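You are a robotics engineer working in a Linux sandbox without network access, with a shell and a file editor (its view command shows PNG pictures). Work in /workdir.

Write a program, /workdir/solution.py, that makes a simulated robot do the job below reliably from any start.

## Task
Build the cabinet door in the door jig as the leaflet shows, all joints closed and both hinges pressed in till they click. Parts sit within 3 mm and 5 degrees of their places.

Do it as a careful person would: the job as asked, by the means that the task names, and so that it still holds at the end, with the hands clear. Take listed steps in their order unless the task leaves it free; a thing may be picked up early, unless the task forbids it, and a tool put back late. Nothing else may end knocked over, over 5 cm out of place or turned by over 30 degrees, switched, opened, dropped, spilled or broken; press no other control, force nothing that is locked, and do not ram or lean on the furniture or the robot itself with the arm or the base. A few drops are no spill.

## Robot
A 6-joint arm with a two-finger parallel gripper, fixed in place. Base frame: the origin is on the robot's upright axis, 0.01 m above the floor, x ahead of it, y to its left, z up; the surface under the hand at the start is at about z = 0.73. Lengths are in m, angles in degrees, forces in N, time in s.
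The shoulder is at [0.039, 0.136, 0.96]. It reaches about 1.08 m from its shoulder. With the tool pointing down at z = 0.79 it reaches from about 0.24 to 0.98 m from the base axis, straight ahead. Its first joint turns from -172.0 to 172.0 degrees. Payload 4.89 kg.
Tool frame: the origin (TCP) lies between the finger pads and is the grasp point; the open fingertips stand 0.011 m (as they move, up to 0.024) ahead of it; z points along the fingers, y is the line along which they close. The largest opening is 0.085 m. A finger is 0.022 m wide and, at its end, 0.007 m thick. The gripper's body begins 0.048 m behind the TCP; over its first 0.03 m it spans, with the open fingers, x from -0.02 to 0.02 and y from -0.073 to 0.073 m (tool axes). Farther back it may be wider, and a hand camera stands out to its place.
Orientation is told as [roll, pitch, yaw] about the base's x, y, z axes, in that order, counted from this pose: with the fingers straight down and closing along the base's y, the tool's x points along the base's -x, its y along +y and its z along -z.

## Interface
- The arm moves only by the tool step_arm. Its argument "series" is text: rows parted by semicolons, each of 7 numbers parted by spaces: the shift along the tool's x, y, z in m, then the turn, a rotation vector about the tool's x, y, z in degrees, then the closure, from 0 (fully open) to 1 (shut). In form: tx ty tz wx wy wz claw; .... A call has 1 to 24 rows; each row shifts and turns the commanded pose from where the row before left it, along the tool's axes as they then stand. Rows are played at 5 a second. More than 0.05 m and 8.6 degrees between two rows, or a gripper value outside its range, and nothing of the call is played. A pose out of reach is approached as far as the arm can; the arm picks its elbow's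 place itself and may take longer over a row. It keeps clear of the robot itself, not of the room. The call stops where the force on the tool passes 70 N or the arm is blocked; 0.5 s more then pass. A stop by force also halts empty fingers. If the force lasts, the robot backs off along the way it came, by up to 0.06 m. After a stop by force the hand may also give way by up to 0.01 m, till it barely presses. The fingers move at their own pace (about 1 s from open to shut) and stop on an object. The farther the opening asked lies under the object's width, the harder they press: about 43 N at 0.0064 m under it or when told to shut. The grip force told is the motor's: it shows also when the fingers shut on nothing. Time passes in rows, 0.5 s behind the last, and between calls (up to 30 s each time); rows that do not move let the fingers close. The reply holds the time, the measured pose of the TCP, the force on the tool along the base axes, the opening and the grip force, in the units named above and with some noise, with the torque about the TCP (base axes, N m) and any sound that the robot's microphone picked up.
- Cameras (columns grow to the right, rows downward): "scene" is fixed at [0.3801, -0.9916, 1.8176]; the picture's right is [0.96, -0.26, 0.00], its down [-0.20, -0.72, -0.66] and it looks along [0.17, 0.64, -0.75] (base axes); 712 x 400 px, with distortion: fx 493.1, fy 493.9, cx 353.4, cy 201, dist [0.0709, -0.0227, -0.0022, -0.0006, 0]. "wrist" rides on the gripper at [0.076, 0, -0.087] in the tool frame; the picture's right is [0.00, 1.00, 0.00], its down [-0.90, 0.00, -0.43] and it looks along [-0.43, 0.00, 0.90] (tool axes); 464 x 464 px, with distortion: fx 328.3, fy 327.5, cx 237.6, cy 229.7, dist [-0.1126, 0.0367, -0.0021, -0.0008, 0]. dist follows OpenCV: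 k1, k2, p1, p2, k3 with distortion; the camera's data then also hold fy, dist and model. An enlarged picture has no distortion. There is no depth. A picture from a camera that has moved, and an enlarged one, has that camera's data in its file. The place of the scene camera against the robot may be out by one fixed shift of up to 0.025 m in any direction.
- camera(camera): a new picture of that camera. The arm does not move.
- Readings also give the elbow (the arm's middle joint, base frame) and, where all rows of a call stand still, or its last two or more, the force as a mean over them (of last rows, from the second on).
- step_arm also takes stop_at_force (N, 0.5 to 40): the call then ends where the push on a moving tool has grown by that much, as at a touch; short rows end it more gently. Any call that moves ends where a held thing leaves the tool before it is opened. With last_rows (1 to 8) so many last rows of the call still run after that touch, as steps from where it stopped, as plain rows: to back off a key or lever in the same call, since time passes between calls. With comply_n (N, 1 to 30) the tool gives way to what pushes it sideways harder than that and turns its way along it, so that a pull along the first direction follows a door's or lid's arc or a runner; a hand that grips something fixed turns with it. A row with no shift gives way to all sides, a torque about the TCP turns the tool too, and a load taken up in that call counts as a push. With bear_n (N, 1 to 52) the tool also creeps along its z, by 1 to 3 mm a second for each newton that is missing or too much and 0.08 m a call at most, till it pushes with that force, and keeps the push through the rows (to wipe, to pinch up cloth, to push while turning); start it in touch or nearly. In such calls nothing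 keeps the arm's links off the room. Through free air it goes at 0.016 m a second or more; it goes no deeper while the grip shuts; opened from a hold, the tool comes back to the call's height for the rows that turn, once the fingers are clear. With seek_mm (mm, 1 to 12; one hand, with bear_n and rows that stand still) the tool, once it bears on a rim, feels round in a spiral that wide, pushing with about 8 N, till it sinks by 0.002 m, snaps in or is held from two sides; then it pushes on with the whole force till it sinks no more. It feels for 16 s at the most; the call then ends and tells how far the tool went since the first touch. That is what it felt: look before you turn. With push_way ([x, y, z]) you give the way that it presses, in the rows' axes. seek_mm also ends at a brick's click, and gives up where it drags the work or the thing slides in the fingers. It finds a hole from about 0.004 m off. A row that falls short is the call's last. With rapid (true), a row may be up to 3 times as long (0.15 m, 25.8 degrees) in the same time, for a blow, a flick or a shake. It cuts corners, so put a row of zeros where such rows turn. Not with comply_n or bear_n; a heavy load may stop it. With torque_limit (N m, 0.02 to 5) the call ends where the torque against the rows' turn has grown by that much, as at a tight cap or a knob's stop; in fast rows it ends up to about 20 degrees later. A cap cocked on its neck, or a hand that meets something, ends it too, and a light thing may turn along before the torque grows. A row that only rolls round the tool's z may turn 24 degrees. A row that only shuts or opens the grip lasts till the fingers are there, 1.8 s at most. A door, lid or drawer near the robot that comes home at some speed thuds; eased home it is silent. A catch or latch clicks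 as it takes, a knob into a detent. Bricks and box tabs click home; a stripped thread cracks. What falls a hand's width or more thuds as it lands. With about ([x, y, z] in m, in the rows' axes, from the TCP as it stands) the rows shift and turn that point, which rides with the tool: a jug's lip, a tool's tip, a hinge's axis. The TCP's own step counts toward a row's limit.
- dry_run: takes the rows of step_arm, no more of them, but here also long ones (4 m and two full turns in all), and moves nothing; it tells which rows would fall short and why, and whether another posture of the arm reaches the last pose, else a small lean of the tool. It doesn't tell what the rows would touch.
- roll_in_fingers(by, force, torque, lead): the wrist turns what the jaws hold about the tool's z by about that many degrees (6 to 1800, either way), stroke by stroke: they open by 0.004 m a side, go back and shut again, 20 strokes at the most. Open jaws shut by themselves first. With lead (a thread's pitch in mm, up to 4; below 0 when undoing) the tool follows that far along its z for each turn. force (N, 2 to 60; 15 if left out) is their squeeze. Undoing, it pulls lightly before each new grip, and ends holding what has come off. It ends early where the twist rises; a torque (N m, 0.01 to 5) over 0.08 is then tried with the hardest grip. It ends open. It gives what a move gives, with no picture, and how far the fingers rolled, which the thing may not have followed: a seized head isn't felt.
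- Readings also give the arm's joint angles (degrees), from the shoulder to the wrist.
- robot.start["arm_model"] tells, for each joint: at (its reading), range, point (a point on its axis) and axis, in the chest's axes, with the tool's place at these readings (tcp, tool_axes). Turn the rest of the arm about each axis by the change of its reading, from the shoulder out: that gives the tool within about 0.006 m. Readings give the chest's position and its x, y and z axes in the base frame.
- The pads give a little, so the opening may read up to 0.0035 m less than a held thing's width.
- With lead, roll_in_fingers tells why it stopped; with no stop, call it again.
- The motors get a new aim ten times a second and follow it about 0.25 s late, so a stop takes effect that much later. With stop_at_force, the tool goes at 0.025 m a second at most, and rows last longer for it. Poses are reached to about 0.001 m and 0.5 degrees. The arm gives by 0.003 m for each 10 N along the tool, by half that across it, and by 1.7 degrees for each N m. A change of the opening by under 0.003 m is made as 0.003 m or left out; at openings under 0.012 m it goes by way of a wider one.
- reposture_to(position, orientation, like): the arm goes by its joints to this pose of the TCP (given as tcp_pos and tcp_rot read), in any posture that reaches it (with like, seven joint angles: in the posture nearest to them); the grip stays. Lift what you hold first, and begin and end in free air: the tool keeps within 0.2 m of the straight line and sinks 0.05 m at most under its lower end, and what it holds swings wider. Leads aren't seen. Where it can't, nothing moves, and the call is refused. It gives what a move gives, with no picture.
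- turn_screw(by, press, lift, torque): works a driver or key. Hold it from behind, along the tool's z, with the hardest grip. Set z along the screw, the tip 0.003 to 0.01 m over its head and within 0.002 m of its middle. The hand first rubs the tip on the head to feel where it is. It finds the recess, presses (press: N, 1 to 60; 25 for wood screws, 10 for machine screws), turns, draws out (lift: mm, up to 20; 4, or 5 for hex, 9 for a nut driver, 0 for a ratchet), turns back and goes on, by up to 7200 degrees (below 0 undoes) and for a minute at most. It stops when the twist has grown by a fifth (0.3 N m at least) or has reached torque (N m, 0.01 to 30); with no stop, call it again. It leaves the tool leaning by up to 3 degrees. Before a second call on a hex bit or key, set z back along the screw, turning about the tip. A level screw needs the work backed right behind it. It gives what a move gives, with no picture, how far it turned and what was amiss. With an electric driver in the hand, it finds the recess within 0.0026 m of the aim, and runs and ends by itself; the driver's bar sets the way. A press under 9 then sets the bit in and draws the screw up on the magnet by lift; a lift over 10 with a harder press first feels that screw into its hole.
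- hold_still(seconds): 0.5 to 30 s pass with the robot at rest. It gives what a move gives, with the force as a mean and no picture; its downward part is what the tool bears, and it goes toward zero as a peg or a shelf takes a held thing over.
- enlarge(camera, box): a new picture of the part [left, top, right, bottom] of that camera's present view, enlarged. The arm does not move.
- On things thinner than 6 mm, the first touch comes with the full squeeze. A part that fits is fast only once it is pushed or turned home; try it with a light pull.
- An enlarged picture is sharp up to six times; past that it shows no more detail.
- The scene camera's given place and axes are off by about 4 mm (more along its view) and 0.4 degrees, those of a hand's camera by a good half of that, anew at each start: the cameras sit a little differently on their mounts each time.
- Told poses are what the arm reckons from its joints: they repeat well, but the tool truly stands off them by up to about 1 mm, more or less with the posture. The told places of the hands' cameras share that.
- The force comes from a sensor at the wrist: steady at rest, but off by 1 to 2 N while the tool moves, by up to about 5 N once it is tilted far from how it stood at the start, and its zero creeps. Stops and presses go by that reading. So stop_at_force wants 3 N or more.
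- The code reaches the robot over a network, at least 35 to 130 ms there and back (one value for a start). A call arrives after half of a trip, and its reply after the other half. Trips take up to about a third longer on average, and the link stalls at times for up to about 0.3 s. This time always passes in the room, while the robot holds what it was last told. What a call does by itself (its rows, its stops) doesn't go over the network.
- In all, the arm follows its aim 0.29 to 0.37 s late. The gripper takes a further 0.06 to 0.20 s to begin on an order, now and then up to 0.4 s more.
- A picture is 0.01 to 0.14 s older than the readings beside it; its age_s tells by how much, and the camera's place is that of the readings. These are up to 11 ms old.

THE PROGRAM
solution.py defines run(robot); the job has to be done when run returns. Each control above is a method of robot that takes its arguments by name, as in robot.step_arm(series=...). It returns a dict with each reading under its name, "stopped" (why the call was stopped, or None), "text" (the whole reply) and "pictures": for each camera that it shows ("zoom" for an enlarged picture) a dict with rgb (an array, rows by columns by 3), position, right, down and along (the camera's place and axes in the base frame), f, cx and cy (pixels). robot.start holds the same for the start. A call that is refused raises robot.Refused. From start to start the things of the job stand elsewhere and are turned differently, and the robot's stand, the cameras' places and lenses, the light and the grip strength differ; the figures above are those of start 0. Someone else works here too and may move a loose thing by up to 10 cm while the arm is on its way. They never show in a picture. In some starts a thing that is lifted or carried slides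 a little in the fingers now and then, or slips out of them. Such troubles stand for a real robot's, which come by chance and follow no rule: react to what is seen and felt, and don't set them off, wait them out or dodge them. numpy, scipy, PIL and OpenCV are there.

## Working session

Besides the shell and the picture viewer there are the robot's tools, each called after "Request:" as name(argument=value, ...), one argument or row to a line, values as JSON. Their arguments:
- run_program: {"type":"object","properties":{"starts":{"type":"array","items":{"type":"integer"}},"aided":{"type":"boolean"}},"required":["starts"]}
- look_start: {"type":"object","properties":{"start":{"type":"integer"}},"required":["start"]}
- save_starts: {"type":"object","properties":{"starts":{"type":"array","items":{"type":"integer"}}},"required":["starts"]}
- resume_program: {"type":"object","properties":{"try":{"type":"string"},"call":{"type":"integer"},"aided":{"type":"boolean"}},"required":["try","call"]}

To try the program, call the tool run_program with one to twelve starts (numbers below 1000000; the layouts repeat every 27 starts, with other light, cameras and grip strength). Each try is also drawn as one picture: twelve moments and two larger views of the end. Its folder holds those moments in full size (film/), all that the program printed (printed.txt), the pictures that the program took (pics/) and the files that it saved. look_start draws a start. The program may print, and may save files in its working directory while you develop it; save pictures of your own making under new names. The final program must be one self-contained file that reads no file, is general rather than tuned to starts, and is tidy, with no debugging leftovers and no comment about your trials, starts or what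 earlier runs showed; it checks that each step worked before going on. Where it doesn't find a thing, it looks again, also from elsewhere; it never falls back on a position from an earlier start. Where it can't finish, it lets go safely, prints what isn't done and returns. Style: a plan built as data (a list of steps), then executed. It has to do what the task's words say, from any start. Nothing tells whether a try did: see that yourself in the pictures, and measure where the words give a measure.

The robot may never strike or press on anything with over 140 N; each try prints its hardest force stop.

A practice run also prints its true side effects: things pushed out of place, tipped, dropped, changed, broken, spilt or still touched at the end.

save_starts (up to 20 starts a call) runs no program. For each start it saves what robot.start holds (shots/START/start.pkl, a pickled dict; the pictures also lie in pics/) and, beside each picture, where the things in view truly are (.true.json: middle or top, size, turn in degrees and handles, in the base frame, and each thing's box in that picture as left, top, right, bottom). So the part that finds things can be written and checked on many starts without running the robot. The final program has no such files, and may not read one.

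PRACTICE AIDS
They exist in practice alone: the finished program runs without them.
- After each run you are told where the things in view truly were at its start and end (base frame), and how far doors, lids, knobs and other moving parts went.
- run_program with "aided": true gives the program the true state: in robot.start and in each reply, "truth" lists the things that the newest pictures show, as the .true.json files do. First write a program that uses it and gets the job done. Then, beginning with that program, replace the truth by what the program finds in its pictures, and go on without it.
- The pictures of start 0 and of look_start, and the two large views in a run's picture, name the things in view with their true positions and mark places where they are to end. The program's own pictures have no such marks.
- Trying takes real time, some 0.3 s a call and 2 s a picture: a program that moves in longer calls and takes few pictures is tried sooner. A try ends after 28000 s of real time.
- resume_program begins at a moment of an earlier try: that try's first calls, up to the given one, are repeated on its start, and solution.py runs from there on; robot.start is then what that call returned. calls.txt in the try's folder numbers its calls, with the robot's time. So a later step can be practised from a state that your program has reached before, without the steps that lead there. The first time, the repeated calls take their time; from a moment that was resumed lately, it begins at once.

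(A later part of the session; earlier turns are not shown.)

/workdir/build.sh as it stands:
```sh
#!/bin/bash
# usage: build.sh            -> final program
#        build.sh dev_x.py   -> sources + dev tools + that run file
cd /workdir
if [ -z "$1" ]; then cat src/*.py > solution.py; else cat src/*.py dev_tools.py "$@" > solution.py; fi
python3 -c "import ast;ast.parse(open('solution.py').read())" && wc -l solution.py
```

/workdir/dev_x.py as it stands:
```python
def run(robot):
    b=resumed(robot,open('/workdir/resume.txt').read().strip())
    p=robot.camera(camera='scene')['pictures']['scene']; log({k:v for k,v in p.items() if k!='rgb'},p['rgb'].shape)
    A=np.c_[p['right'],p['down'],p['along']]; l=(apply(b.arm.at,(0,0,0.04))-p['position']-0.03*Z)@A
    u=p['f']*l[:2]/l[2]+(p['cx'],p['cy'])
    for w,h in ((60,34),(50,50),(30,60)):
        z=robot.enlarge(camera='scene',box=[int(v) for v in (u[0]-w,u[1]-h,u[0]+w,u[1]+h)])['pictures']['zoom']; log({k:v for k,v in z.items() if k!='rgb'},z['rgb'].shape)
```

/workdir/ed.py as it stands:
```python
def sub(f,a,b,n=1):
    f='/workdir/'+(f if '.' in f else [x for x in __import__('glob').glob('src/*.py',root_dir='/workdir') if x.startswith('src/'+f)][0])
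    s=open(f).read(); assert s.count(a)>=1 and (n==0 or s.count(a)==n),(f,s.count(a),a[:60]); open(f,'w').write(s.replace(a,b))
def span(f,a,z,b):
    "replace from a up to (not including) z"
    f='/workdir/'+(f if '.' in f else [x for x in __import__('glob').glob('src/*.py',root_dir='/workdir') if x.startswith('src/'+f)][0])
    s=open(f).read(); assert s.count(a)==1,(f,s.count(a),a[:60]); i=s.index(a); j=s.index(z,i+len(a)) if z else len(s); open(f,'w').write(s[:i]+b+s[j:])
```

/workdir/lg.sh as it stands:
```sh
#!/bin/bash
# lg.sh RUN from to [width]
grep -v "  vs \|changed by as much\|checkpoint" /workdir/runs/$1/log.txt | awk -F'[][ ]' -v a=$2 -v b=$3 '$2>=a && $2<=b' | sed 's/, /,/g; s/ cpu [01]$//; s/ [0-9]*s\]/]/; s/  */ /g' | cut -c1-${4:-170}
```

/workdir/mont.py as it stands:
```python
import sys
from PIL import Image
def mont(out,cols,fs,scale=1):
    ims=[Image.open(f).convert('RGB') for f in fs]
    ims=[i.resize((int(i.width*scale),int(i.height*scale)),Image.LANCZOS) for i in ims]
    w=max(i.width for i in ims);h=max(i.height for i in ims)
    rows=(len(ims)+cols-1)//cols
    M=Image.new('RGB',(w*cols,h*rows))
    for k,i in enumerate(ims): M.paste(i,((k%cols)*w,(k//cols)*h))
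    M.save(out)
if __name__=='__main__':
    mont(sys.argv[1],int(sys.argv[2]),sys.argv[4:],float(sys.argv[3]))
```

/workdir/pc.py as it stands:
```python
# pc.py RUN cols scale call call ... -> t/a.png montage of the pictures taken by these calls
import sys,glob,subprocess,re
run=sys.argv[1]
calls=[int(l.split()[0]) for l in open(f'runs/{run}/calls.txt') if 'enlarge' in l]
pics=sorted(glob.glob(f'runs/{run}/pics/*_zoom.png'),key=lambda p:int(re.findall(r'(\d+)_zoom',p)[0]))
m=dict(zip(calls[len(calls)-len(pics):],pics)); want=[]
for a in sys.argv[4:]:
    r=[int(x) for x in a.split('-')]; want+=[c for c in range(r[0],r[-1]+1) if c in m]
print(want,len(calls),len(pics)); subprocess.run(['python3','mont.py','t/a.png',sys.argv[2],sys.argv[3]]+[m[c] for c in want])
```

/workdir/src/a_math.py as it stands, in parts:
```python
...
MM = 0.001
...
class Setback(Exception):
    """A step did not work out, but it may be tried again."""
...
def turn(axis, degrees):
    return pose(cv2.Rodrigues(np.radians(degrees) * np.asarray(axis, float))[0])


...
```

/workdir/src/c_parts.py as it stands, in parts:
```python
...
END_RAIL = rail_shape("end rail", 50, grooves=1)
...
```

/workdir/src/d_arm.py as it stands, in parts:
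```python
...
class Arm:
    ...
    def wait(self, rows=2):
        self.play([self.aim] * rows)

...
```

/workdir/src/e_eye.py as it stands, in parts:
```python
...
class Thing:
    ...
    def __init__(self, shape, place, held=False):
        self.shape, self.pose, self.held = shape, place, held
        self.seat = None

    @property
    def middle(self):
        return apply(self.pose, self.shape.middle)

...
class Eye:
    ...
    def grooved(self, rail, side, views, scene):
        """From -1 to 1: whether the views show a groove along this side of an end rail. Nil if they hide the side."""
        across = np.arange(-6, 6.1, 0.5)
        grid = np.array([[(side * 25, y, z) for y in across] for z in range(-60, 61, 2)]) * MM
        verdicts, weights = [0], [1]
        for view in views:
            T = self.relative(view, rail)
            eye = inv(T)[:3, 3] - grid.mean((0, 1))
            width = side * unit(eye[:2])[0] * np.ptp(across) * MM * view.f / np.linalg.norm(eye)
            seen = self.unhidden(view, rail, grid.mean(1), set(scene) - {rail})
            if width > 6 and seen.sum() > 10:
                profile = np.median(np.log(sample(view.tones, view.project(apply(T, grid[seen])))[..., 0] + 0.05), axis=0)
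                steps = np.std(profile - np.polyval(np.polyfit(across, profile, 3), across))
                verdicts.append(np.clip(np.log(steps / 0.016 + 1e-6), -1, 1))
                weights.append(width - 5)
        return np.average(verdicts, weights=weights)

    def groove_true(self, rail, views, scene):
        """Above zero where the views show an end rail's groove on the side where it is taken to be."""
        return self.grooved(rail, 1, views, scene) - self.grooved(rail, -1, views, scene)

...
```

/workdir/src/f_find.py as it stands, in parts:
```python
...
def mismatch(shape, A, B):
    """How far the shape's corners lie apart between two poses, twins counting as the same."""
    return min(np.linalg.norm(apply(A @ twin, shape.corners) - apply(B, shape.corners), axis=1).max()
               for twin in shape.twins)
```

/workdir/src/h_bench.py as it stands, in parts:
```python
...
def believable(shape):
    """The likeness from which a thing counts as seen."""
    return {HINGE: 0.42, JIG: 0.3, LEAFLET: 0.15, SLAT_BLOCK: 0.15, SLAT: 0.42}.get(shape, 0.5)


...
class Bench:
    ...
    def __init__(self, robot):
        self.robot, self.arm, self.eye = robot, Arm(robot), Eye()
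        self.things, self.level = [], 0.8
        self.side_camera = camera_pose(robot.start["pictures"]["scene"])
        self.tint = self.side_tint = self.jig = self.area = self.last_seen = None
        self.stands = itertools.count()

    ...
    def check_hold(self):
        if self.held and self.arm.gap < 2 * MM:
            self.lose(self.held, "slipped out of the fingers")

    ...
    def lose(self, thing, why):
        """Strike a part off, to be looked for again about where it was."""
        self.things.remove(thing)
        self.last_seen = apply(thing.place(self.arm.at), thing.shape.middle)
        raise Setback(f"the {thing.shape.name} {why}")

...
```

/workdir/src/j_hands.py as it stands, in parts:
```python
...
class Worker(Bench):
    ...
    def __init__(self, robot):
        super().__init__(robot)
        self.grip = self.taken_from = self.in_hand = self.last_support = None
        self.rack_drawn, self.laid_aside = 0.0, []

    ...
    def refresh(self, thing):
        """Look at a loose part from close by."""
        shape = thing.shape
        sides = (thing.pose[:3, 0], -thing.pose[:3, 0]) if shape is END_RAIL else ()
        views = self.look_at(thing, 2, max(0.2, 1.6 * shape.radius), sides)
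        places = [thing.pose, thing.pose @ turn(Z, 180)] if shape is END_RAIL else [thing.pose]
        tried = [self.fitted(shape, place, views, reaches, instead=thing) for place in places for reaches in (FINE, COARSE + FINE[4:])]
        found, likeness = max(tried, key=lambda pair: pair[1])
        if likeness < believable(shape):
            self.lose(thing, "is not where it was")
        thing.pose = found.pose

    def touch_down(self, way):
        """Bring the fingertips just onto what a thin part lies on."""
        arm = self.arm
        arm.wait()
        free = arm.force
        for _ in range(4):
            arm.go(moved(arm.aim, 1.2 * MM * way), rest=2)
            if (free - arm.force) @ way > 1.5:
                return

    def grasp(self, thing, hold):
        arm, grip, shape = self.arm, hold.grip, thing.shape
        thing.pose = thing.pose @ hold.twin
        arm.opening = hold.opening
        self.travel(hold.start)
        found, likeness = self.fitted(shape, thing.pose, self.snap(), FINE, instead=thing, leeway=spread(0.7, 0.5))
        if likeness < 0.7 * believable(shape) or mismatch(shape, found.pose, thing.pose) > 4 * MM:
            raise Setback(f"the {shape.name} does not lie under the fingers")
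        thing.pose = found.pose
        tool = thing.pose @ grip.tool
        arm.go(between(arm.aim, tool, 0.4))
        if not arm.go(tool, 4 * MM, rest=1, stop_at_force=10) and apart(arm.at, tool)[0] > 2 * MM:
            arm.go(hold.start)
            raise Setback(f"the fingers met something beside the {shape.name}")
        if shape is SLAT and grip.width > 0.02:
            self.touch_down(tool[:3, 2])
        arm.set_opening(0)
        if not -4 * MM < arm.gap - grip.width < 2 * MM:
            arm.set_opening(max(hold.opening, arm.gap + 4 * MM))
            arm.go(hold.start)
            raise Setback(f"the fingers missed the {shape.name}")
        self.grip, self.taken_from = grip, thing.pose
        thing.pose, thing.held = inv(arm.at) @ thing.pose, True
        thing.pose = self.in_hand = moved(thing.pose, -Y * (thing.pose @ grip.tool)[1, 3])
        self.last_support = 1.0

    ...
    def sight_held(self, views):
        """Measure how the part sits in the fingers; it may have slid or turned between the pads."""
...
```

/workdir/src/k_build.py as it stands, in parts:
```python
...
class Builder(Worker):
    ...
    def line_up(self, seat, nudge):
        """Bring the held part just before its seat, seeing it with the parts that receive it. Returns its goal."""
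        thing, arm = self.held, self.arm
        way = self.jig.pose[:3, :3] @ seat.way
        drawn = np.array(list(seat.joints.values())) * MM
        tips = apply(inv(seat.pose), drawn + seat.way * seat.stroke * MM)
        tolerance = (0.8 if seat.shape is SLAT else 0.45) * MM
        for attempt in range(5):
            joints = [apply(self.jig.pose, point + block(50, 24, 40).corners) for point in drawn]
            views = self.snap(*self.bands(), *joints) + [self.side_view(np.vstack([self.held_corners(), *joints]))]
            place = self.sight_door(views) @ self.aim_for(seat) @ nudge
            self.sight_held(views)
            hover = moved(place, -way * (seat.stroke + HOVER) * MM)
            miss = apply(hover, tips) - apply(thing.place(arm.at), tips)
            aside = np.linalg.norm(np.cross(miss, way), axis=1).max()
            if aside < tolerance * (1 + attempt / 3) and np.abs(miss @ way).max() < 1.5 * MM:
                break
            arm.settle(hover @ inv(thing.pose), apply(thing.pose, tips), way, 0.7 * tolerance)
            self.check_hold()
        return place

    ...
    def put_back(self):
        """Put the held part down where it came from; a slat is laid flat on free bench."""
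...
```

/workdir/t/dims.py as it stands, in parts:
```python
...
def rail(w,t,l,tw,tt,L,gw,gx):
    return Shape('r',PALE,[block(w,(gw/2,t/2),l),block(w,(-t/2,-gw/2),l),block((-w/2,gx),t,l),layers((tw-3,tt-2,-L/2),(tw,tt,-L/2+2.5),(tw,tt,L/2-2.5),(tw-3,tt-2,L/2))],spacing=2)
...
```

```bash
cd /workdir && ./lg.sh 025_start2 662 802 200 | grep "held slat\|!" | cut -c1-140 | sed -n '1,3p;15,30p'; ./lg.sh 025_start2 862 999 200 | grep "held slat\|!" | cut -c1-140 | sed -n '1,3p;14,30p'; for r in 1 2 3; do echo; echo $r; grep -c SLID runs/025_start$r/log.txt; done; python3 pc.py 025_start2 4 0.8 665-669 800-801 866 1029-1031
```

```text
[670] held slat [0.6,0.3,-0.1] [-0.47,0.24,0.19] 0.62/0.84 err [-1.5,0.3,-1.7] 
[678] held slat [0.1,0.4,0.0] [-0.13,-0.04,-0.15] 0.64/0.73 err [-0.7,1.1,-0.8] 
[687] held slat [-0.0,-0.1,-0.0] [0.24,0.02,0.04] 0.66/0.77 err [-1.2,1.2,-1.1] 
[793] held slat [0.1,-0.1,-0.0] [0.07,0.02,0.08] 0.65/0.80 err [-0.4,1.0,-0.5] 
[800] held slat [-0.6,-0.3,-0.0] [0.72,0.01,-0.16] 0.59/0.71 err [-0.9,-0.0,0.8] 
[802] ! stopped in row 5: the held thing left the tool; the commanded pose is now the measured one [-1.5,0.1,0.3] 0.0
[870] held slat [0.4,0.3,-0.1] [-0.46,-0.11,0.17] 0.65/0.75 err [-1.3,0.8,-1.1] 
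[879] held slat [0.1,0.3,0.0] [-0.08,-0.06,-0.1] 0.66/0.81 err [-1.4,0.2,-1.6] 
[888] held slat [0.1,-0.0,-0.0] [-0.0,-0.02,0.01] 0.64/0.79 err [-0.6,0.4,-1.0] 
[987] held slat [-0.0,0.0,0.0] [0.04,0.04,-0.01] 0.69/0.81 err [-0.8,0.7,-1.2] 
[995] held slat [0.1,0.1,0.2] [-0.01,-0.2,0.01] 0.65/0.81 err [-0.5,0.3,-1.4] 
[999] ! heard: thud | stopped in row 16: the held thing left the tool; the commanded pose is now the measured one [-0.2,-1.9,0.5] 0.004

1
3

2
4

3
6
[665, 666, 667, 668, 669, 800, 866] 699 699
```

View /workdir/t/a.png

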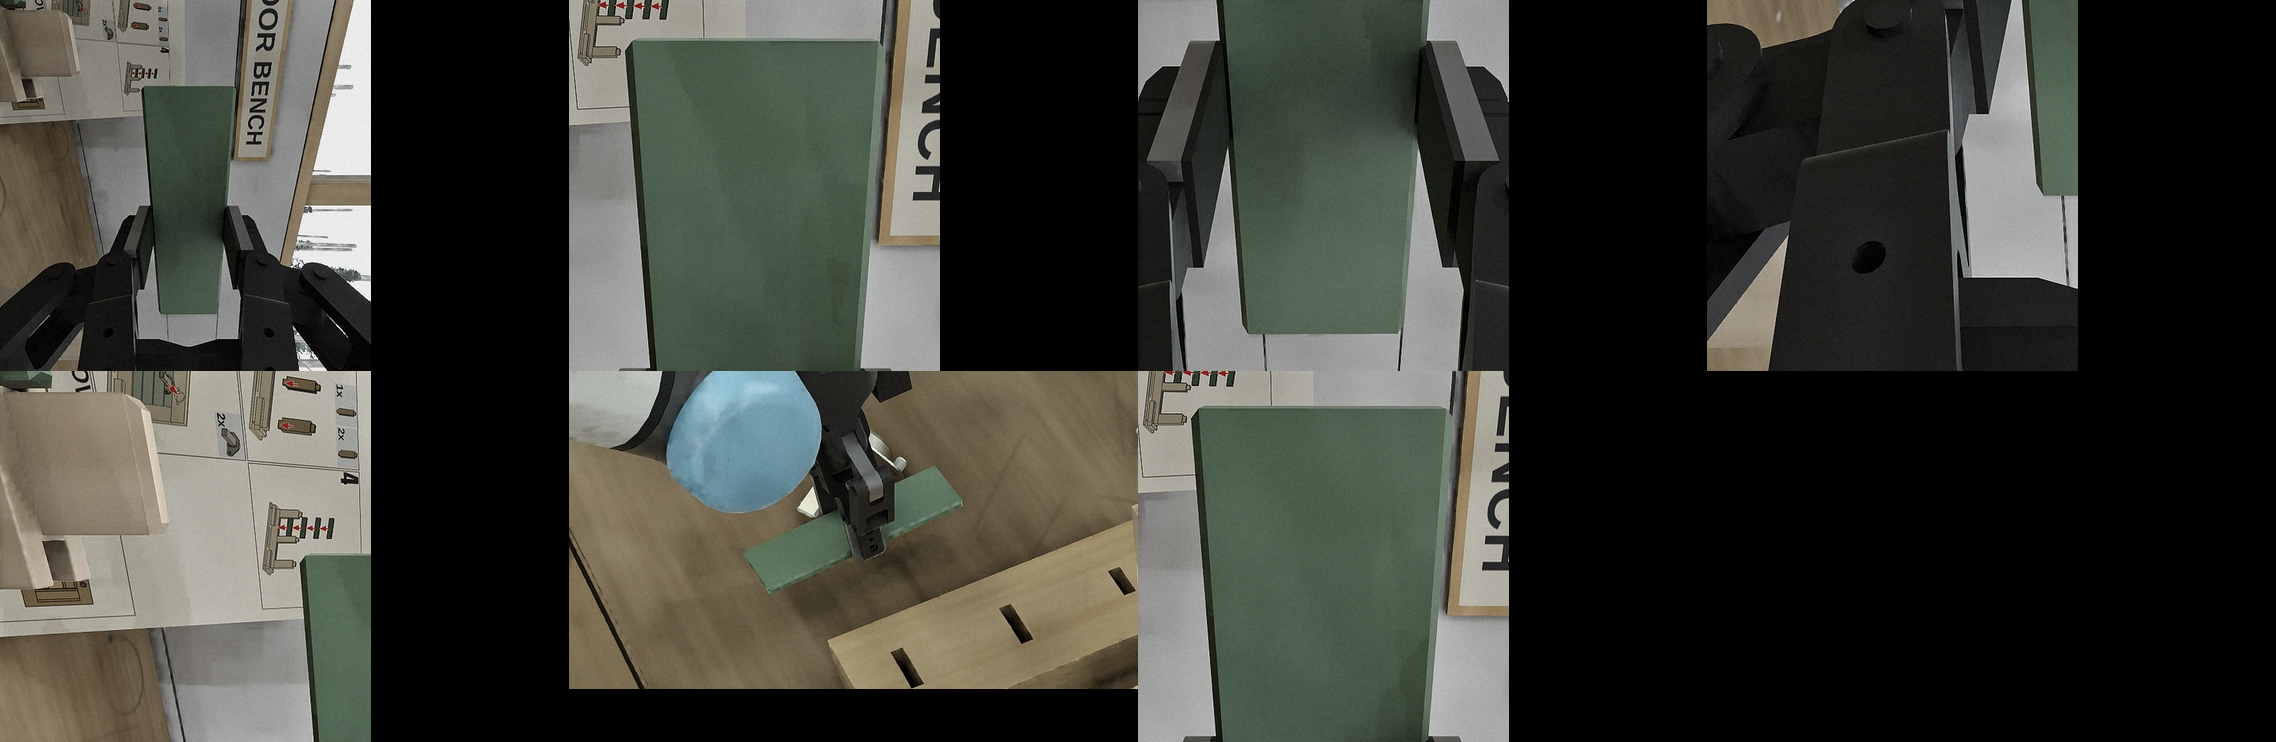

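```bash
cd /workdir && cat > /tmp/e.py <<'EOF'
from ed import *
sub('e','steps / 0.016','steps / 0.02')
sub('e','''        self.seat = None

    @property
    def middle''','''        self.seat = None
        self.groove_seen = 0.0

    @property
    def middle''')
sub('j','''        places = [thing.pose, thing.pose @ turn(Z, 180)] if shape is END_RAIL else [thing.pose]
''','''        places = [thing.pose, thing.pose @ turn(Z, 180)] if shape is END_RAIL and not thing.groove_seen else [thing.pose]
''')
sub('j','''            self.lose(thing, "is not where it was")
        thing.pose = found.pose
''','''            self.lose(thing, "is not where it was")
        thing.pose = found.pose
        if shape is END_RAIL:
            self.note_groove(thing, self.eye.groove_true(thing, views, self.things))

    @staticmethod
    def note_groove(rail, evidence):
        """Add up what speaks for the side of an end rail's groove, and change sides if more speaks against it."""
        if rail.groove_seen + evidence < 0:
            rail.pose = rail.pose @ turn(Z, 180)
        rail.groove_seen = abs(rail.groove_seen + evidence)
''')
sub('j','''        if likeness < 0.7 * believable(shape) or mismatch(shape, found.pose, thing.pose) > 4 * MM:
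            raise Setback(f"the {shape.name} does not lie under the fingers")
        thing.pose = found.pose
''','''        if likeness > 0.7 * believable(shape) and mismatch(shape, found.pose, thing.pose) < 4 * MM:
            thing.pose = found.pose
        elif thing is not self.doubted:
            self.doubted = thing
            raise Setback(f"the {shape.name} is not seen under the fingers")
        self.doubted = None
''')
sub('j','self.grip = self.taken_from = self.in_hand = self.last_support = None','self.grip = self.taken_from = self.in_hand = self.last_support = self.doubted = None')
sub('h','''        if self.held and self.arm.gap < 2 * MM:
''','''        if "left the tool" in self.arm.reading["text"]:
            self.arm.wait(4)
        if self.held and self.arm.gap < self.grip.width * 0.6 - 1.5 * MM:
''')
sub('h','self.tint = self.side_tint = self.jig = self.area = self.last_seen = None','self.tint = self.side_tint = self.jig = self.area = self.grip = self.last_seen = None')
sub('j','self.grip = self.taken_from =','self.taken_from =')
sub('k','''            self.sight_held(views)
            hover =''','''            self.sight_held(views)
            if seat.shape is END_RAIL and self.eye.groove_true(thing, views, self.things) < -0.5:
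                self.put_back()
                self.note_groove(thing, -thing.groove_seen - 1)
                raise Setback("the rail was held with its groove outward")
            hover =''')
EOF
PYTHONPATH=. python3 /tmp/e.py; ./build.sh dev_run.py
```

```text
2244 solution.py
```

Request:
run_program(
  starts=[4,5,6,7,8,10],
  aided=true,
)

```text
start 4: the program ran to its end; ended at 1192 s after 758 calls; force stops 0; side effects: none; picture: runs/026_start4/film.png
truly, at the start (base frame, m): plain stile middle [0.705, -0.205, 0.76], turned -84.0 degrees; end rail middle [0.927, -0.008, 0.745], turned 152.0 degrees; end rail middle [0.9, -0.173, 0.752], turned 83.0 degrees; center rail middle [0.741, -0.169, 0.752], turned 9.0 degrees; door slat middle [0.682, -0.513, 0.765], turned -88.0 degrees; door slat middle [0.718, -0.513, 0.765], turned -88.0 degrees; door slat middle [0.754, -0.512, 0.765], turned -88.0 degrees; door slat middle [0.79, -0.509, 0.765], turned -88.0 degrees; door slat middle [0.826, -0.511, 0.765], turned -88.0 degrees; door slat middle [0.862, -0.505, 0.765], turned -88.0 degrees; door slat middle [0.898, -0.507, 0.765], turned -88.0 degrees; door slat middle [0.934, -0.508, 0.765], turned -88.0 degrees; hinge stile middle [0.598, -0.22, 0.745], turned 90.0 degrees; cup hinge middle [0.747, 0.24, 0.745], turned -159.0 degrees; cup hinge middle [0.599, 0.056, 0.745], turned 20.0 degrees
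truly, at the end (base frame, m): plain stile middle [0.806, -0.19, 0.772], turned -93.0 degrees; end rail middle [0.796, -0.36, 0.869], turned 87.0 degrees; end rail middle [0.816, -0.02, 0.869], turned -93.0 degrees; center rail middle [0.806, -0.19, 0.869], turned -93.0 degrees; door slat middle [0.802, -0.273, 0.927], turned 87.0 degrees; door slat middle [0.802, -0.273, 0.888], turned 87.0 degrees; door slat middle [0.802, -0.272, 0.848], turned 87.0 degrees; door slat middle [0.801, -0.272, 0.809], turned 87.0 degrees; door slat middle [0.811, -0.108, 0.927], turned 87.0 degrees; door slat middle [0.812, -0.108, 0.888], turned 87.0 degrees; door slat middle [0.812, -0.107, 0.848], turned 87.0 degrees; door slat middle [0.811, -0.108, 0.809], turned 87.0 degrees; hinge stile middle [0.806, -0.19, 0.966], turned -93.0 degrees; cup hinge middle [0.764, -0.293, 0.969], turned -93.0 degrees; cup hinge middle [0.776, -0.083, 0.969], turned -93.0 degrees
[758] The door is built.

start 5: the program ran to its end; ended at 1383 s after 910 calls; force stops 0; side effects: none; picture: runs/026_start5/film.png
truly, at the start (base frame, m): plain stile middle [0.747, -0.165, 0.759], turned 100.0 degrees; end rail middle [0.903, -0.098, 0.752], turned -62.0 degrees; end rail middle [0.752, 0.027, 0.759], turned -169.0 degrees; center rail middle [0.805, 0.351, 0.743], turned -13.0 degrees; door slat middle [0.624, -0.439, 0.764], turned -93.0 degrees; door slat middle [0.66, -0.442, 0.764], turned -93.0 degrees; door slat middle [0.696, -0.445, 0.764], turned -93.0 degrees; door slat middle [0.732, -0.445, 0.764], turned -93.0 degrees; door slat middle [0.768, -0.45, 0.764], turned -93.0 degrees; door slat middle [0.804, -0.448, 0.764], turned -93.0 degrees; door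 slat middle [0.84, -0.454, 0.764], turned -93.0 degrees; door slat middle [0.876, -0.458, 0.764], turned -93.0 degrees; hinge stile middle [0.642, -0.148, 0.743], turned -88.0 degrees; cup hinge middle [0.879, 0.341, 0.744], turned 127.0 degrees; cup hinge middle [0.646, 0.392, 0.744], turned 16.0 degrees
truly, at the end (base frame, m): plain stile middle [0.827, -0.106, 0.771], turned 91.0 degrees; end rail middle [0.825, 0.064, 0.868], turned -89.0 degrees; end rail middle [0.829, -0.276, 0.868], turned 91.0 degrees; center rail middle [0.827, -0.105, 0.868], turned 91.0 degrees; door slat middle [0.828, -0.188, 0.926], turned -90.0 degrees; door slat middle [0.828, -0.188, 0.886], turned -90.0 degrees; door slat middle [0.828, -0.188, 0.847], turned -89.0 degrees; door slat middle [0.827, -0.188, 0.808], turned -90.0 degrees; door slat middle [0.826, -0.023, 0.926], turned -90.0 degrees; door slat middle [0.826, -0.023, 0.886], turned -90.0 degrees; door slat middle [0.826, -0.023, 0.847], turned -90.0 degrees; door slat middle [0.826, -0.023, 0.808], turned -89.0 degrees; hinge stile middle [0.827, -0.106, 0.965], turned -89.0 degrees; cup hinge middle [0.881, 0.312, 0.751], turned -134.0 degrees; cup hinge middle [0.79, -0.001, 0.968], turned -89.0 degrees
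[159] fit the left rail: the end rail is not seen under the fingers
[175] fit the left rail: the end rail slipped out of the fingers
[808] fit the right hinge: the cup hinge slipped out of the fingers
[821] fit the right hinge: the cup hinge cannot be gripped as it lies
[832] fit the right hinge: the cup hinge cannot be gripped as it lies
[843] fit the right hinge: the cup hinge cannot be gripped as it lies
[854] fit the right hinge: the cup hinge cannot be gripped as it lies
[865] fit the right hinge: the cup hinge cannot be gripped as it lies
[876] fit the right hinge: the cup hinge cannot be gripped as it lies
[887] fit the right hinge: the cup hinge cannot be gripped as it lies
[898] fit the right hinge: the cup hinge cannot be gripped as it lies
[909] fit the right hinge: the cup hinge cannot be gripped as it lies
[910] Not done: fit the right hinge; check the door; take the hand away

start 6: the program ran to its end; ended at 1107 s after 753 calls; force stops 0; side effects: none; picture: runs/026_start6/film.png
truly, at the start (base frame, m): plain stile middle [0.671, -0.247, 0.761], turned 88.0 degrees; end rail middle [0.901, 0.137, 0.745], turned 18.0 degrees; end rail middle [0.783, -0.26, 0.757], turned -78.0 degrees; center rail middle [0.914, -0.164, 0.745], turned -141.0 degrees; door slat middle [0.576, -0.567, 0.766], turned -101.0 degrees; door slat middle [0.611, -0.576, 0.766], turned -101.0 degrees; door slat middle [0.646, -0.584, 0.766], turned -101.0 degrees; door slat middle [0.682, -0.589, 0.766], turned -101.0 degrees; door slat middle [0.717, -0.599, 0.766], turned -101.0 degrees; door slat middle [0.753, -0.601, 0.766], turned -101.0 degrees; door slat middle [0.787, -0.612, 0.766], turned -101.0 degrees; door slat middle [0.822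, -0.621, 0.766], turned -101.0 degrees; hinge stile middle [0.582, -0.209, 0.745], turned -91.0 degrees; cup hinge middle [0.591, 0.181, 0.746], turned 16.0 degrees; cup hinge middle [0.706, 0.257, 0.746], turned -63.0 degrees
truly, at the end (base frame, m): plain stile middle [0.755, -0.277, 0.773], turned -96.0 degrees; end rail middle [0.772, -0.108, 0.87], turned -96.0 degrees; end rail middle [0.738, -0.446, 0.87], turned 84.0 degrees; center rail middle [0.755, -0.277, 0.87], turned 84.0 degrees; door slat middle [0.747, -0.36, 0.928], turned -95.0 degrees; door slat middle [0.746, -0.36, 0.888], turned -96.0 degrees; door slat middle [0.746, -0.36, 0.849], turned -96.0 degrees; door slat middle [0.746, -0.36, 0.81], turned -96.0 degrees; door slat middle [0.763, -0.196, 0.928], turned -95.0 degrees; door slat middle [0.763, -0.196, 0.888], turned -96.0 degrees; door slat middle [0.763, -0.195, 0.849], turned -96.0 degrees; door slat middle [0.763, -0.196, 0.81], turned -96.0 degrees; hinge stile middle [0.754, -0.277, 0.967], turned -96.0 degrees; cup hinge middle [0.729, -0.169, 0.969], turned -96.0 degrees; cup hinge middle [0.708, -0.378, 0.969], turned -96.0 degrees
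[200] fit the right rail: the end rail is not seen under the fingers
[209] fit the right rail: the end rail is not where it was
[753] The door is built.

start 7: the program ran to its end; ended at 1372 s after 902 calls; force stops 0; side effects: none; picture: runs/026_start7/film.png
truly, at the start (base frame, m): plain stile middle [0.771, -0.08, 0.77], turned -82.0 degrees; end rail middle [0.639, 0.235, 0.754], turned 11.0 degrees; end rail middle [0.921, 0.294, 0.754], turned -162.0 degrees; center rail middle [0.727, 0.367, 0.754], turned 88.0 degrees; door slat middle [0.719, -0.424, 0.775], turned -86.0 degrees; door slat middle [0.755, -0.423, 0.775], turned -86.0 degrees; door slat middle [0.791, -0.421, 0.775], turned -86.0 degrees; door slat middle [0.827, -0.416, 0.775], turned -86.0 degrees; door slat middle [0.863, -0.417, 0.775], turned -86.0 degrees; door slat middle [0.898, -0.409, 0.775], turned -86.0 degrees; door slat middle [0.935, -0.41, 0.775], turned -86.0 degrees; door slat middle [0.971, -0.409, 0.775], turned -86.0 degrees; hinge stile middle [0.644, -0.082, 0.754], turned -89.0 degrees; cup hinge middle [0.681, 0.426, 0.755], turned 88.0 degrees; cup hinge middle [0.908, 0.116, 0.783], turned 54.0 degrees
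truly, at the end (base frame, m): plain stile middle [0.854, -0.054, 0.782], turned -86.0 degrees; end rail middle [0.866, -0.224, 0.879], turned 94.0 degrees; end rail middle [0.843, 0.115, 0.879], turned -86.0 degrees; center rail middle [0.855, -0.054, 0.879], turned -86.0 degrees; door slat middle [0.86, -0.137, 0.937], turned 94.0 degrees; door slat middle [0.86, -0.137, 0.898], turned 94.0 degrees; door slat middle [0.86, -0.136, 0.858], turned 94.0 degrees; door slat middle [0.86, -0.137, 0.819], turned 94.0 degrees; door slat middle [0.849, 0.027, 0.898], turned 94.0 degrees; door slat middle [0.849, 0.027, 0.858], turned 94.0 degrees; door slat middle [0.849, 0.029, 0.819], turned 94.0 degrees; door slat middle [0.849, 0.027, 0.937], turned 94.0 degrees; hinge stile middle [0.854, -0.054, 0.976], turned -86.0 degrees; cup hinge middle [0.811, 0.049, 0.979], turned -86.0 degrees; cup hinge middle [0.825, -0.161, 0.979], turned -86.0 degrees
[66] fit the plain stile: the cup hinge is not seen under the fingers
[228] fit the right rail: the end rail is not seen under the fingers
[635] fit the right slat 4: the slat slipped out of the fingers
[756] fit the left hinge: the cup hinge slipped out of the fingers
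[824] fit the right hinge: the cup hinge is not seen under the fingers
[902] The door is built.

start 8: the program ran to its end; ended at 1095 s after 777 calls; force stops 0; side effects: none; picture: runs/026_start8/film.png
truly, at the start (base frame, m): plain stile middle [0.751, -0.147, 0.759], turned -96.0 degrees; end rail middle [0.737, 0.329, 0.744], turned 4.0 degrees; end rail middle [0.912, 0.319, 0.744], turned 26.0 degrees; center rail middle [0.684, 0.077, 0.744], turned 89.0 degrees; door slat middle [0.623, -0.469, 0.764], turned -96.0 degrees; door slat middle [0.659, -0.474, 0.764], turned -96.0 degrees; door slat middle [0.694, -0.479, 0.764], turned -96.0 degrees; door slat middle [0.73, -0.481, 0.764], turned -96.0 degrees; door slat middle [0.766, -0.488, 0.764], turned -96.0 degrees; door slat middle [0.802, -0.487, 0.764], turned -96.0 degrees; door slat middle [0.837, -0.495, 0.764], turned -96.0 degrees; door slat middle [0.873, -0.501, 0.764], turned -96.0 degrees; hinge stile middle [0.647, -0.16, 0.744], turned -86.0 degrees; cup hinge middle [0.805, 0.356, 0.744], turned 99.0 degrees; cup hinge middle [0.68, 0.151, 0.744], turned 175.0 degrees
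truly, at the end (base frame, m): plain stile middle [0.855, -0.159, 0.771], turned -96.0 degrees; end rail middle [0.836, -0.328, 0.868], turned 84.0 degrees; end rail middle [0.874, 0.01, 0.868], turned -96.0 degrees; center rail middle [0.855, -0.159, 0.868], turned -96.0 degrees; door slat middle [0.846, -0.242, 0.926], turned -96.0 degrees; door slat middle [0.846, -0.242, 0.887], turned -96.0 degrees; door slat middle [0.846, -0.241, 0.848], turned -96.0 degrees; door slat middle [0.845, -0.24, 0.808], turned -96.0 degrees; door slat middle [0.864, -0.078, 0.926], turned -96.0 degrees; door slat middle [0.864, -0.078, 0.887], turned -96.0 degrees; door slat middle [0.864, -0.077, 0.848], turned -96.0 degrees; door slat middle [0.864, -0.076, 0.808], turned -96.0 degrees; hinge stile middle [0.854, -0.159, 0.966], turned -96.0 degrees; cup hinge middle [0.807, -0.26, 0.968], turned -96.0 degrees; cup hinge middle [0.83, -0.051, 0.968], turned -96.0 degrees
[99] fit the center rail: the center rail is not seen under the fingers
[393] fit the left slat 3: the left slat 3 has to be set in anew
[712] fit the right hinge: the cup hinge is not where it was
[777] The door is built.

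start 10: the program ran to its end; ended at 1138 s after 763 calls; force stops 0; side effects: none; picture: runs/026_start10/film.png
truly, at the start (base frame, m): plain stile middle [0.69, -0.111, 0.768], turned -94.0 degrees; end rail middle [0.607, 0.299, 0.753], turned -121.0 degrees; end rail middle [0.895, -0.076, 0.76], turned 140.0 degrees; center rail middle [0.805, -0.079, 0.765], turned 121.0 degrees; door slat middle [0.577, -0.438, 0.773], turned -94.0 degrees; door slat middle [0.613, -0.442, 0.773], turned -94.0 degrees; door slat middle [0.649, -0.445, 0.773], turned -94.0 degrees; door slat middle [0.685, -0.445, 0.773], turned -94.0 degrees; door slat middle [0.72, -0.451, 0.773], turned -94.0 degrees; door slat middle [0.757, -0.449, 0.773], turned -94.0 degrees; door slat middle [0.792, -0.455, 0.773], turned -94.0 degrees; door slat middle [0.828, -0.459, 0.773], turned -94.0 degrees; hinge stile middle [0.605, -0.106, 0.753], turned -94.0 degrees; cup hinge middle [0.667, 0.343, 0.753], turned 88.0 degrees; cup hinge middle [0.836, 0.282, 0.753], turned 129.0 degrees; slat block middle [0.702, -0.448, 0.754], turned -94.0 degrees
truly, at the end (base frame, m): plain stile middle [0.794, -0.118, 0.78], turned -94.0 degrees; end rail middle [0.783, -0.288, 0.877], turned 86.0 degrees; end rail middle [0.805, 0.052, 0.877], turned -94.0 degrees; center rail middle [0.794, -0.118, 0.877], turned 86.0 degrees; door slat middle [0.789, -0.2, 0.936], turned 87.0 degrees; door slat middle [0.789, -0.2, 0.896], turned 86.0 degrees; door slat middle [0.789, -0.2, 0.857], turned 86.0 degrees; door slat middle [0.789, -0.2, 0.817], turned 86.0 degrees; door slat middle [0.8, -0.035, 0.936], turned 87.0 degrees; door slat middle [0.8, -0.035, 0.896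], turned -94.0 degrees; door slat middle [0.8, -0.036, 0.857], turned 86.0 degrees; door slat middle [0.8, -0.035, 0.817], turned 86.0 degrees; hinge stile middle [0.794, -0.118, 0.975], turned -94.0 degrees; cup hinge middle [0.765, -0.011, 0.978], turned -94.0 degrees; cup hinge middle [0.751, -0.221, 0.978], turned -94.0 degrees
[364] fit the left slat 3: the slat slipped out of the fingers
[654] fit the left hinge: the cup hinge is not where it was
[763] The door is built.
```

```bash
cd /workdir && mkdir -p bak/026 && cp src/* bak/026/; ./lg.sh 026_start5 785 822 200; ./lg.sh 026_start8 372 430 170 | grep -v "\] door"; python3 pc.py 026_start5 5 0.8 809-821
```

```text
[786] press True [-105.1,-8.9,222.7] [0.16,0.12,0.21] [-1.4,-1.4,5.2] cpu 3
[794] door [0.2,-0.1,-0.7] [-0.01,-0.06,0.01] side [ 0.3 0.5 -0.2] [[0.2,-0.1,0.2],[-0.1,-0.4,-0.0],[-0.4,-0.4,-0.2],[0.3,-0.3,-0.2],[0.3,-0.1,0.0]]
[794] true cup hinge [-104.7,-35.6,222.8] -89.0 90
[794] inspect left hinge None None
[794] STEP fit the right hinge t=1185
[794] next_move cup hinge seat=True cost 2.0 grip [0.0,-20.7,25.8] [119.27,119.27,-15.7] open 36
[800] refresh cup hinge [858.2,325.9,749.9] [9.07,18.26,126.56] [-1.2,-0.0,-0.7]
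[800] next_move cup hinge seat=True cost 2.0 grip [0.0,-20.7,25.8] [119.27,119.27,-15.7] open 36
[806] take gap 18.1/17.5
[807] ! heard: thud | stopped in row 11: the held thing left the tool; the commanded pose is now the measured one [-0.8,0.4,0.0] 0.0
[808] PRINT fit the right hinge: the cup hinge slipped out of the fingers
[821] find_missing [] [('cup hinge',[-1.0,0.2,-1.0])] cpu 2
[821] PRINT fit the right hinge: the cup hinge cannot be gripped as it lies
[374] held slat [-0.1,-0.4,-0.5] [-0.9,0.1,-0.16] 0.80/0.74 err [-0.6,1.1,0.2] cpu 2
[383] held slat [-0.1,0.1,-0.0] [0.43,0.05,-0.0] 0.79/0.76 err [-0.9,0.6,-0.2] 
[383] line_up goal [-0.3,0.6,0.1] [0.03,-0.05,-0.0] at [0.2,0.7,101.3] [0.43,0.23,0.14] cpu 2
[385] feed False [864.8,-77.4,915.7] [133.52,119.8,1.28] F [-0.1 -0.2 1. ] T [-0.02 0.02 0.03]
[386] lower True [-82.4,0.6,141.1] [0.33,0.13,0.14] [0.1,0.0,0.7] cpu 2
[393] PRINT fit the left slat 3: the left slat 3 has to be set in anew
[394] next_move slat seat=True cost 0.0 grip [0.0,0.0,28.0] [0.0,180.0,0.0] open 24
[400] refresh slat [866.2,-71.8,888.1] [-0.02,-0.09,-96.31] [1.2,6.2,1.1]
[400] next_move slat seat=True cost 0.0 grip [0.0,0.0,28.0] [0.0,180.0,0.0] open 24
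[406] take gap 6.1/6.0
[414] held slat [5.4,-0.2,-0.9] [-0.06,0.45,-0.18] 0.81/0.68 err [-0.6,1.2,0.5] SLID [-5.0,0.0,0.0] [0.0,0.0,0.0]
[422] held slat [0.2,-0.2,-0.5] [-0.64,-0.37,-0.01] 0.82/0.76 err [-0.2,0.4,-0.3] 
[422] line_up goal [-0.2,0.5,0.2] [0.09,-0.05,-0.18] at [0.4,0.5,100.2] [-0.45,-0.1,0.13] cpu 2
[424] feed False [866.1,-72.3,916.8] [133.87,120.11,0.21] F [0. 0. 0.9] T [0.08 0.03 0.02]
[425] lower True [-81.8,0.9,141.1] [-0.45,-0.0,0.13] [0.1,-0.1,0.8] cpu 2
[812, 814, 816, 818, 821] 448 448
```

View /workdir/t/a.png

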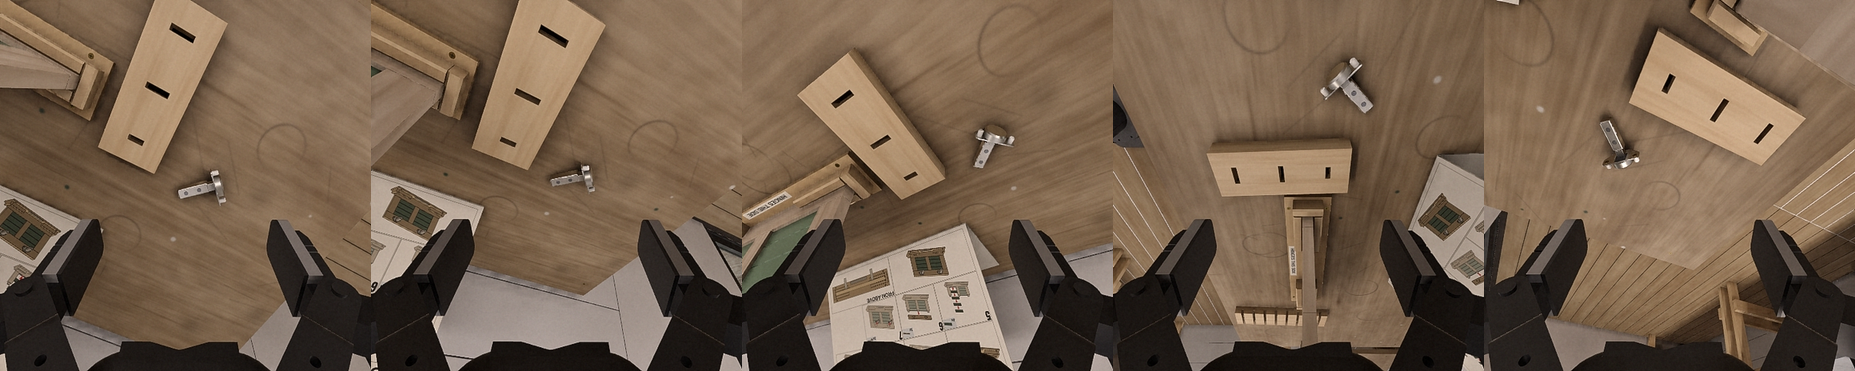

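```bash
cd /workdir && python3 pc.py 026_start8 3 0.9 387-393; ./lg.sh 026_start8 700 730 170 | grep -v "\] door" | head -8; ./lg.sh 026_start10 645 672 170 | grep -v "\] door"| head; ./lg.sh 026_start8 90 110 170 | grep -v "\] door"| head -8;  ./lg.sh 026_start7 219 240 170 | grep -v "\] door"| head -8
```

```text
[391, 392, 393] 393 393
[706] true cup hinge [-104.8,-36.1,223.2] -96.0 90
[706] inspect left hinge None None
[706] STEP fit the right hinge t=988
[706] next_move cup hinge seat=True cost 1.5 grip [0.0,-27.0,23.7] [127.28,127.28,0.0] open 36
[712] PRINT fit the right hinge: the cup hinge is not where it was
[723] find_missing [] [('cup hinge',[-0.1,-0.6,0.1])] cpu 2
[723] next_move cup hinge seat=True cost 1.5 grip [0.0,-27.0,23.7] [127.28,127.28,0.0] open 36
[729] refresh cup hinge [810.4,264.9,750.3] [10.0,17.09,119.84] [-0.3,-0.3,-0.2]
[648] true hinge stile [0.1,0.6,218.9] -94.0 90
[648] inspect hinge stile None None
[648] STEP fit the left hinge t=962
[648] next_move cup hinge seat=True cost 2.1 grip [0.0,-39.2,26.0] [-110.4,-110.4,-29.58] open 36
[654] PRINT fit the left hinge: the cup hinge is not where it was
[665] find_missing [] [('cup hinge',[-0.9,1.2,1.4])] cpu 2
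[665] next_move cup hinge seat=True cost 2.6 grip [0.0,-33.3,25.8] [-119.27,-119.27,-15.7] open 36
[671] refresh cup hinge [685.9,427.1,759.1] [14.36,9.84,67.45] [-1.1,0.8,-0.5]
[671] next_move cup hinge seat=True cost 2.6 grip [0.0,-33.3,25.8] [-119.27,-119.27,-15.7] open 36
[91] true plain stile [-0.1,-0.2,25.2] -96.0 0
[91] inspect plain stile None None
[91] STEP fit the center rail t=152
[91] next_move center rail seat=True cost 2.5 grip [0.0,-17.1,56.3] [-100.84,-100.84,-41.77] open 52
[97] refresh center rail [683.5,76.9,743.2] [-68.69,69.93,-69.34] [-0.5,-0.1,-0.8]
[97] next_move center rail seat=True cost 2.5 grip [0.0,-17.1,56.3] [-100.84,-100.84,-41.77] open 52
[99] PRINT fit the center rail: the center rail is not seen under the fingers
[100] next_move center rail seat=True cost 2.5 grip [0.0,-17.1,56.3] [-100.84,-100.84,-41.77] open 52
[219] true end rail [-169.5,1.2,122.9] -86.0 0
[219] inspect left rail None None
[219] STEP fit the right rail t=364
[219] next_move end rail seat=True cost 1.8 grip [0.0,16.0,55.2] [100.84,-100.84,41.77] open 62
[226] refresh end rail [637.8,235.1,753.4] [89.71,8.82,8.99] [-1.2,0.1,-0.6]
[226] next_move end rail seat=None cost 1.8 grip [0.0,-16.0,55.2] [-100.84,-100.84,-41.77] open 62 cpu 2
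[228] PRINT fit the right rail: the end rail is not seen under the fingers
[229] next_move end rail seat=None cost 1.8 grip [0.0,-16.0,55.2] [-100.84,-100.84,-41.77] open 62 cpu 2
```

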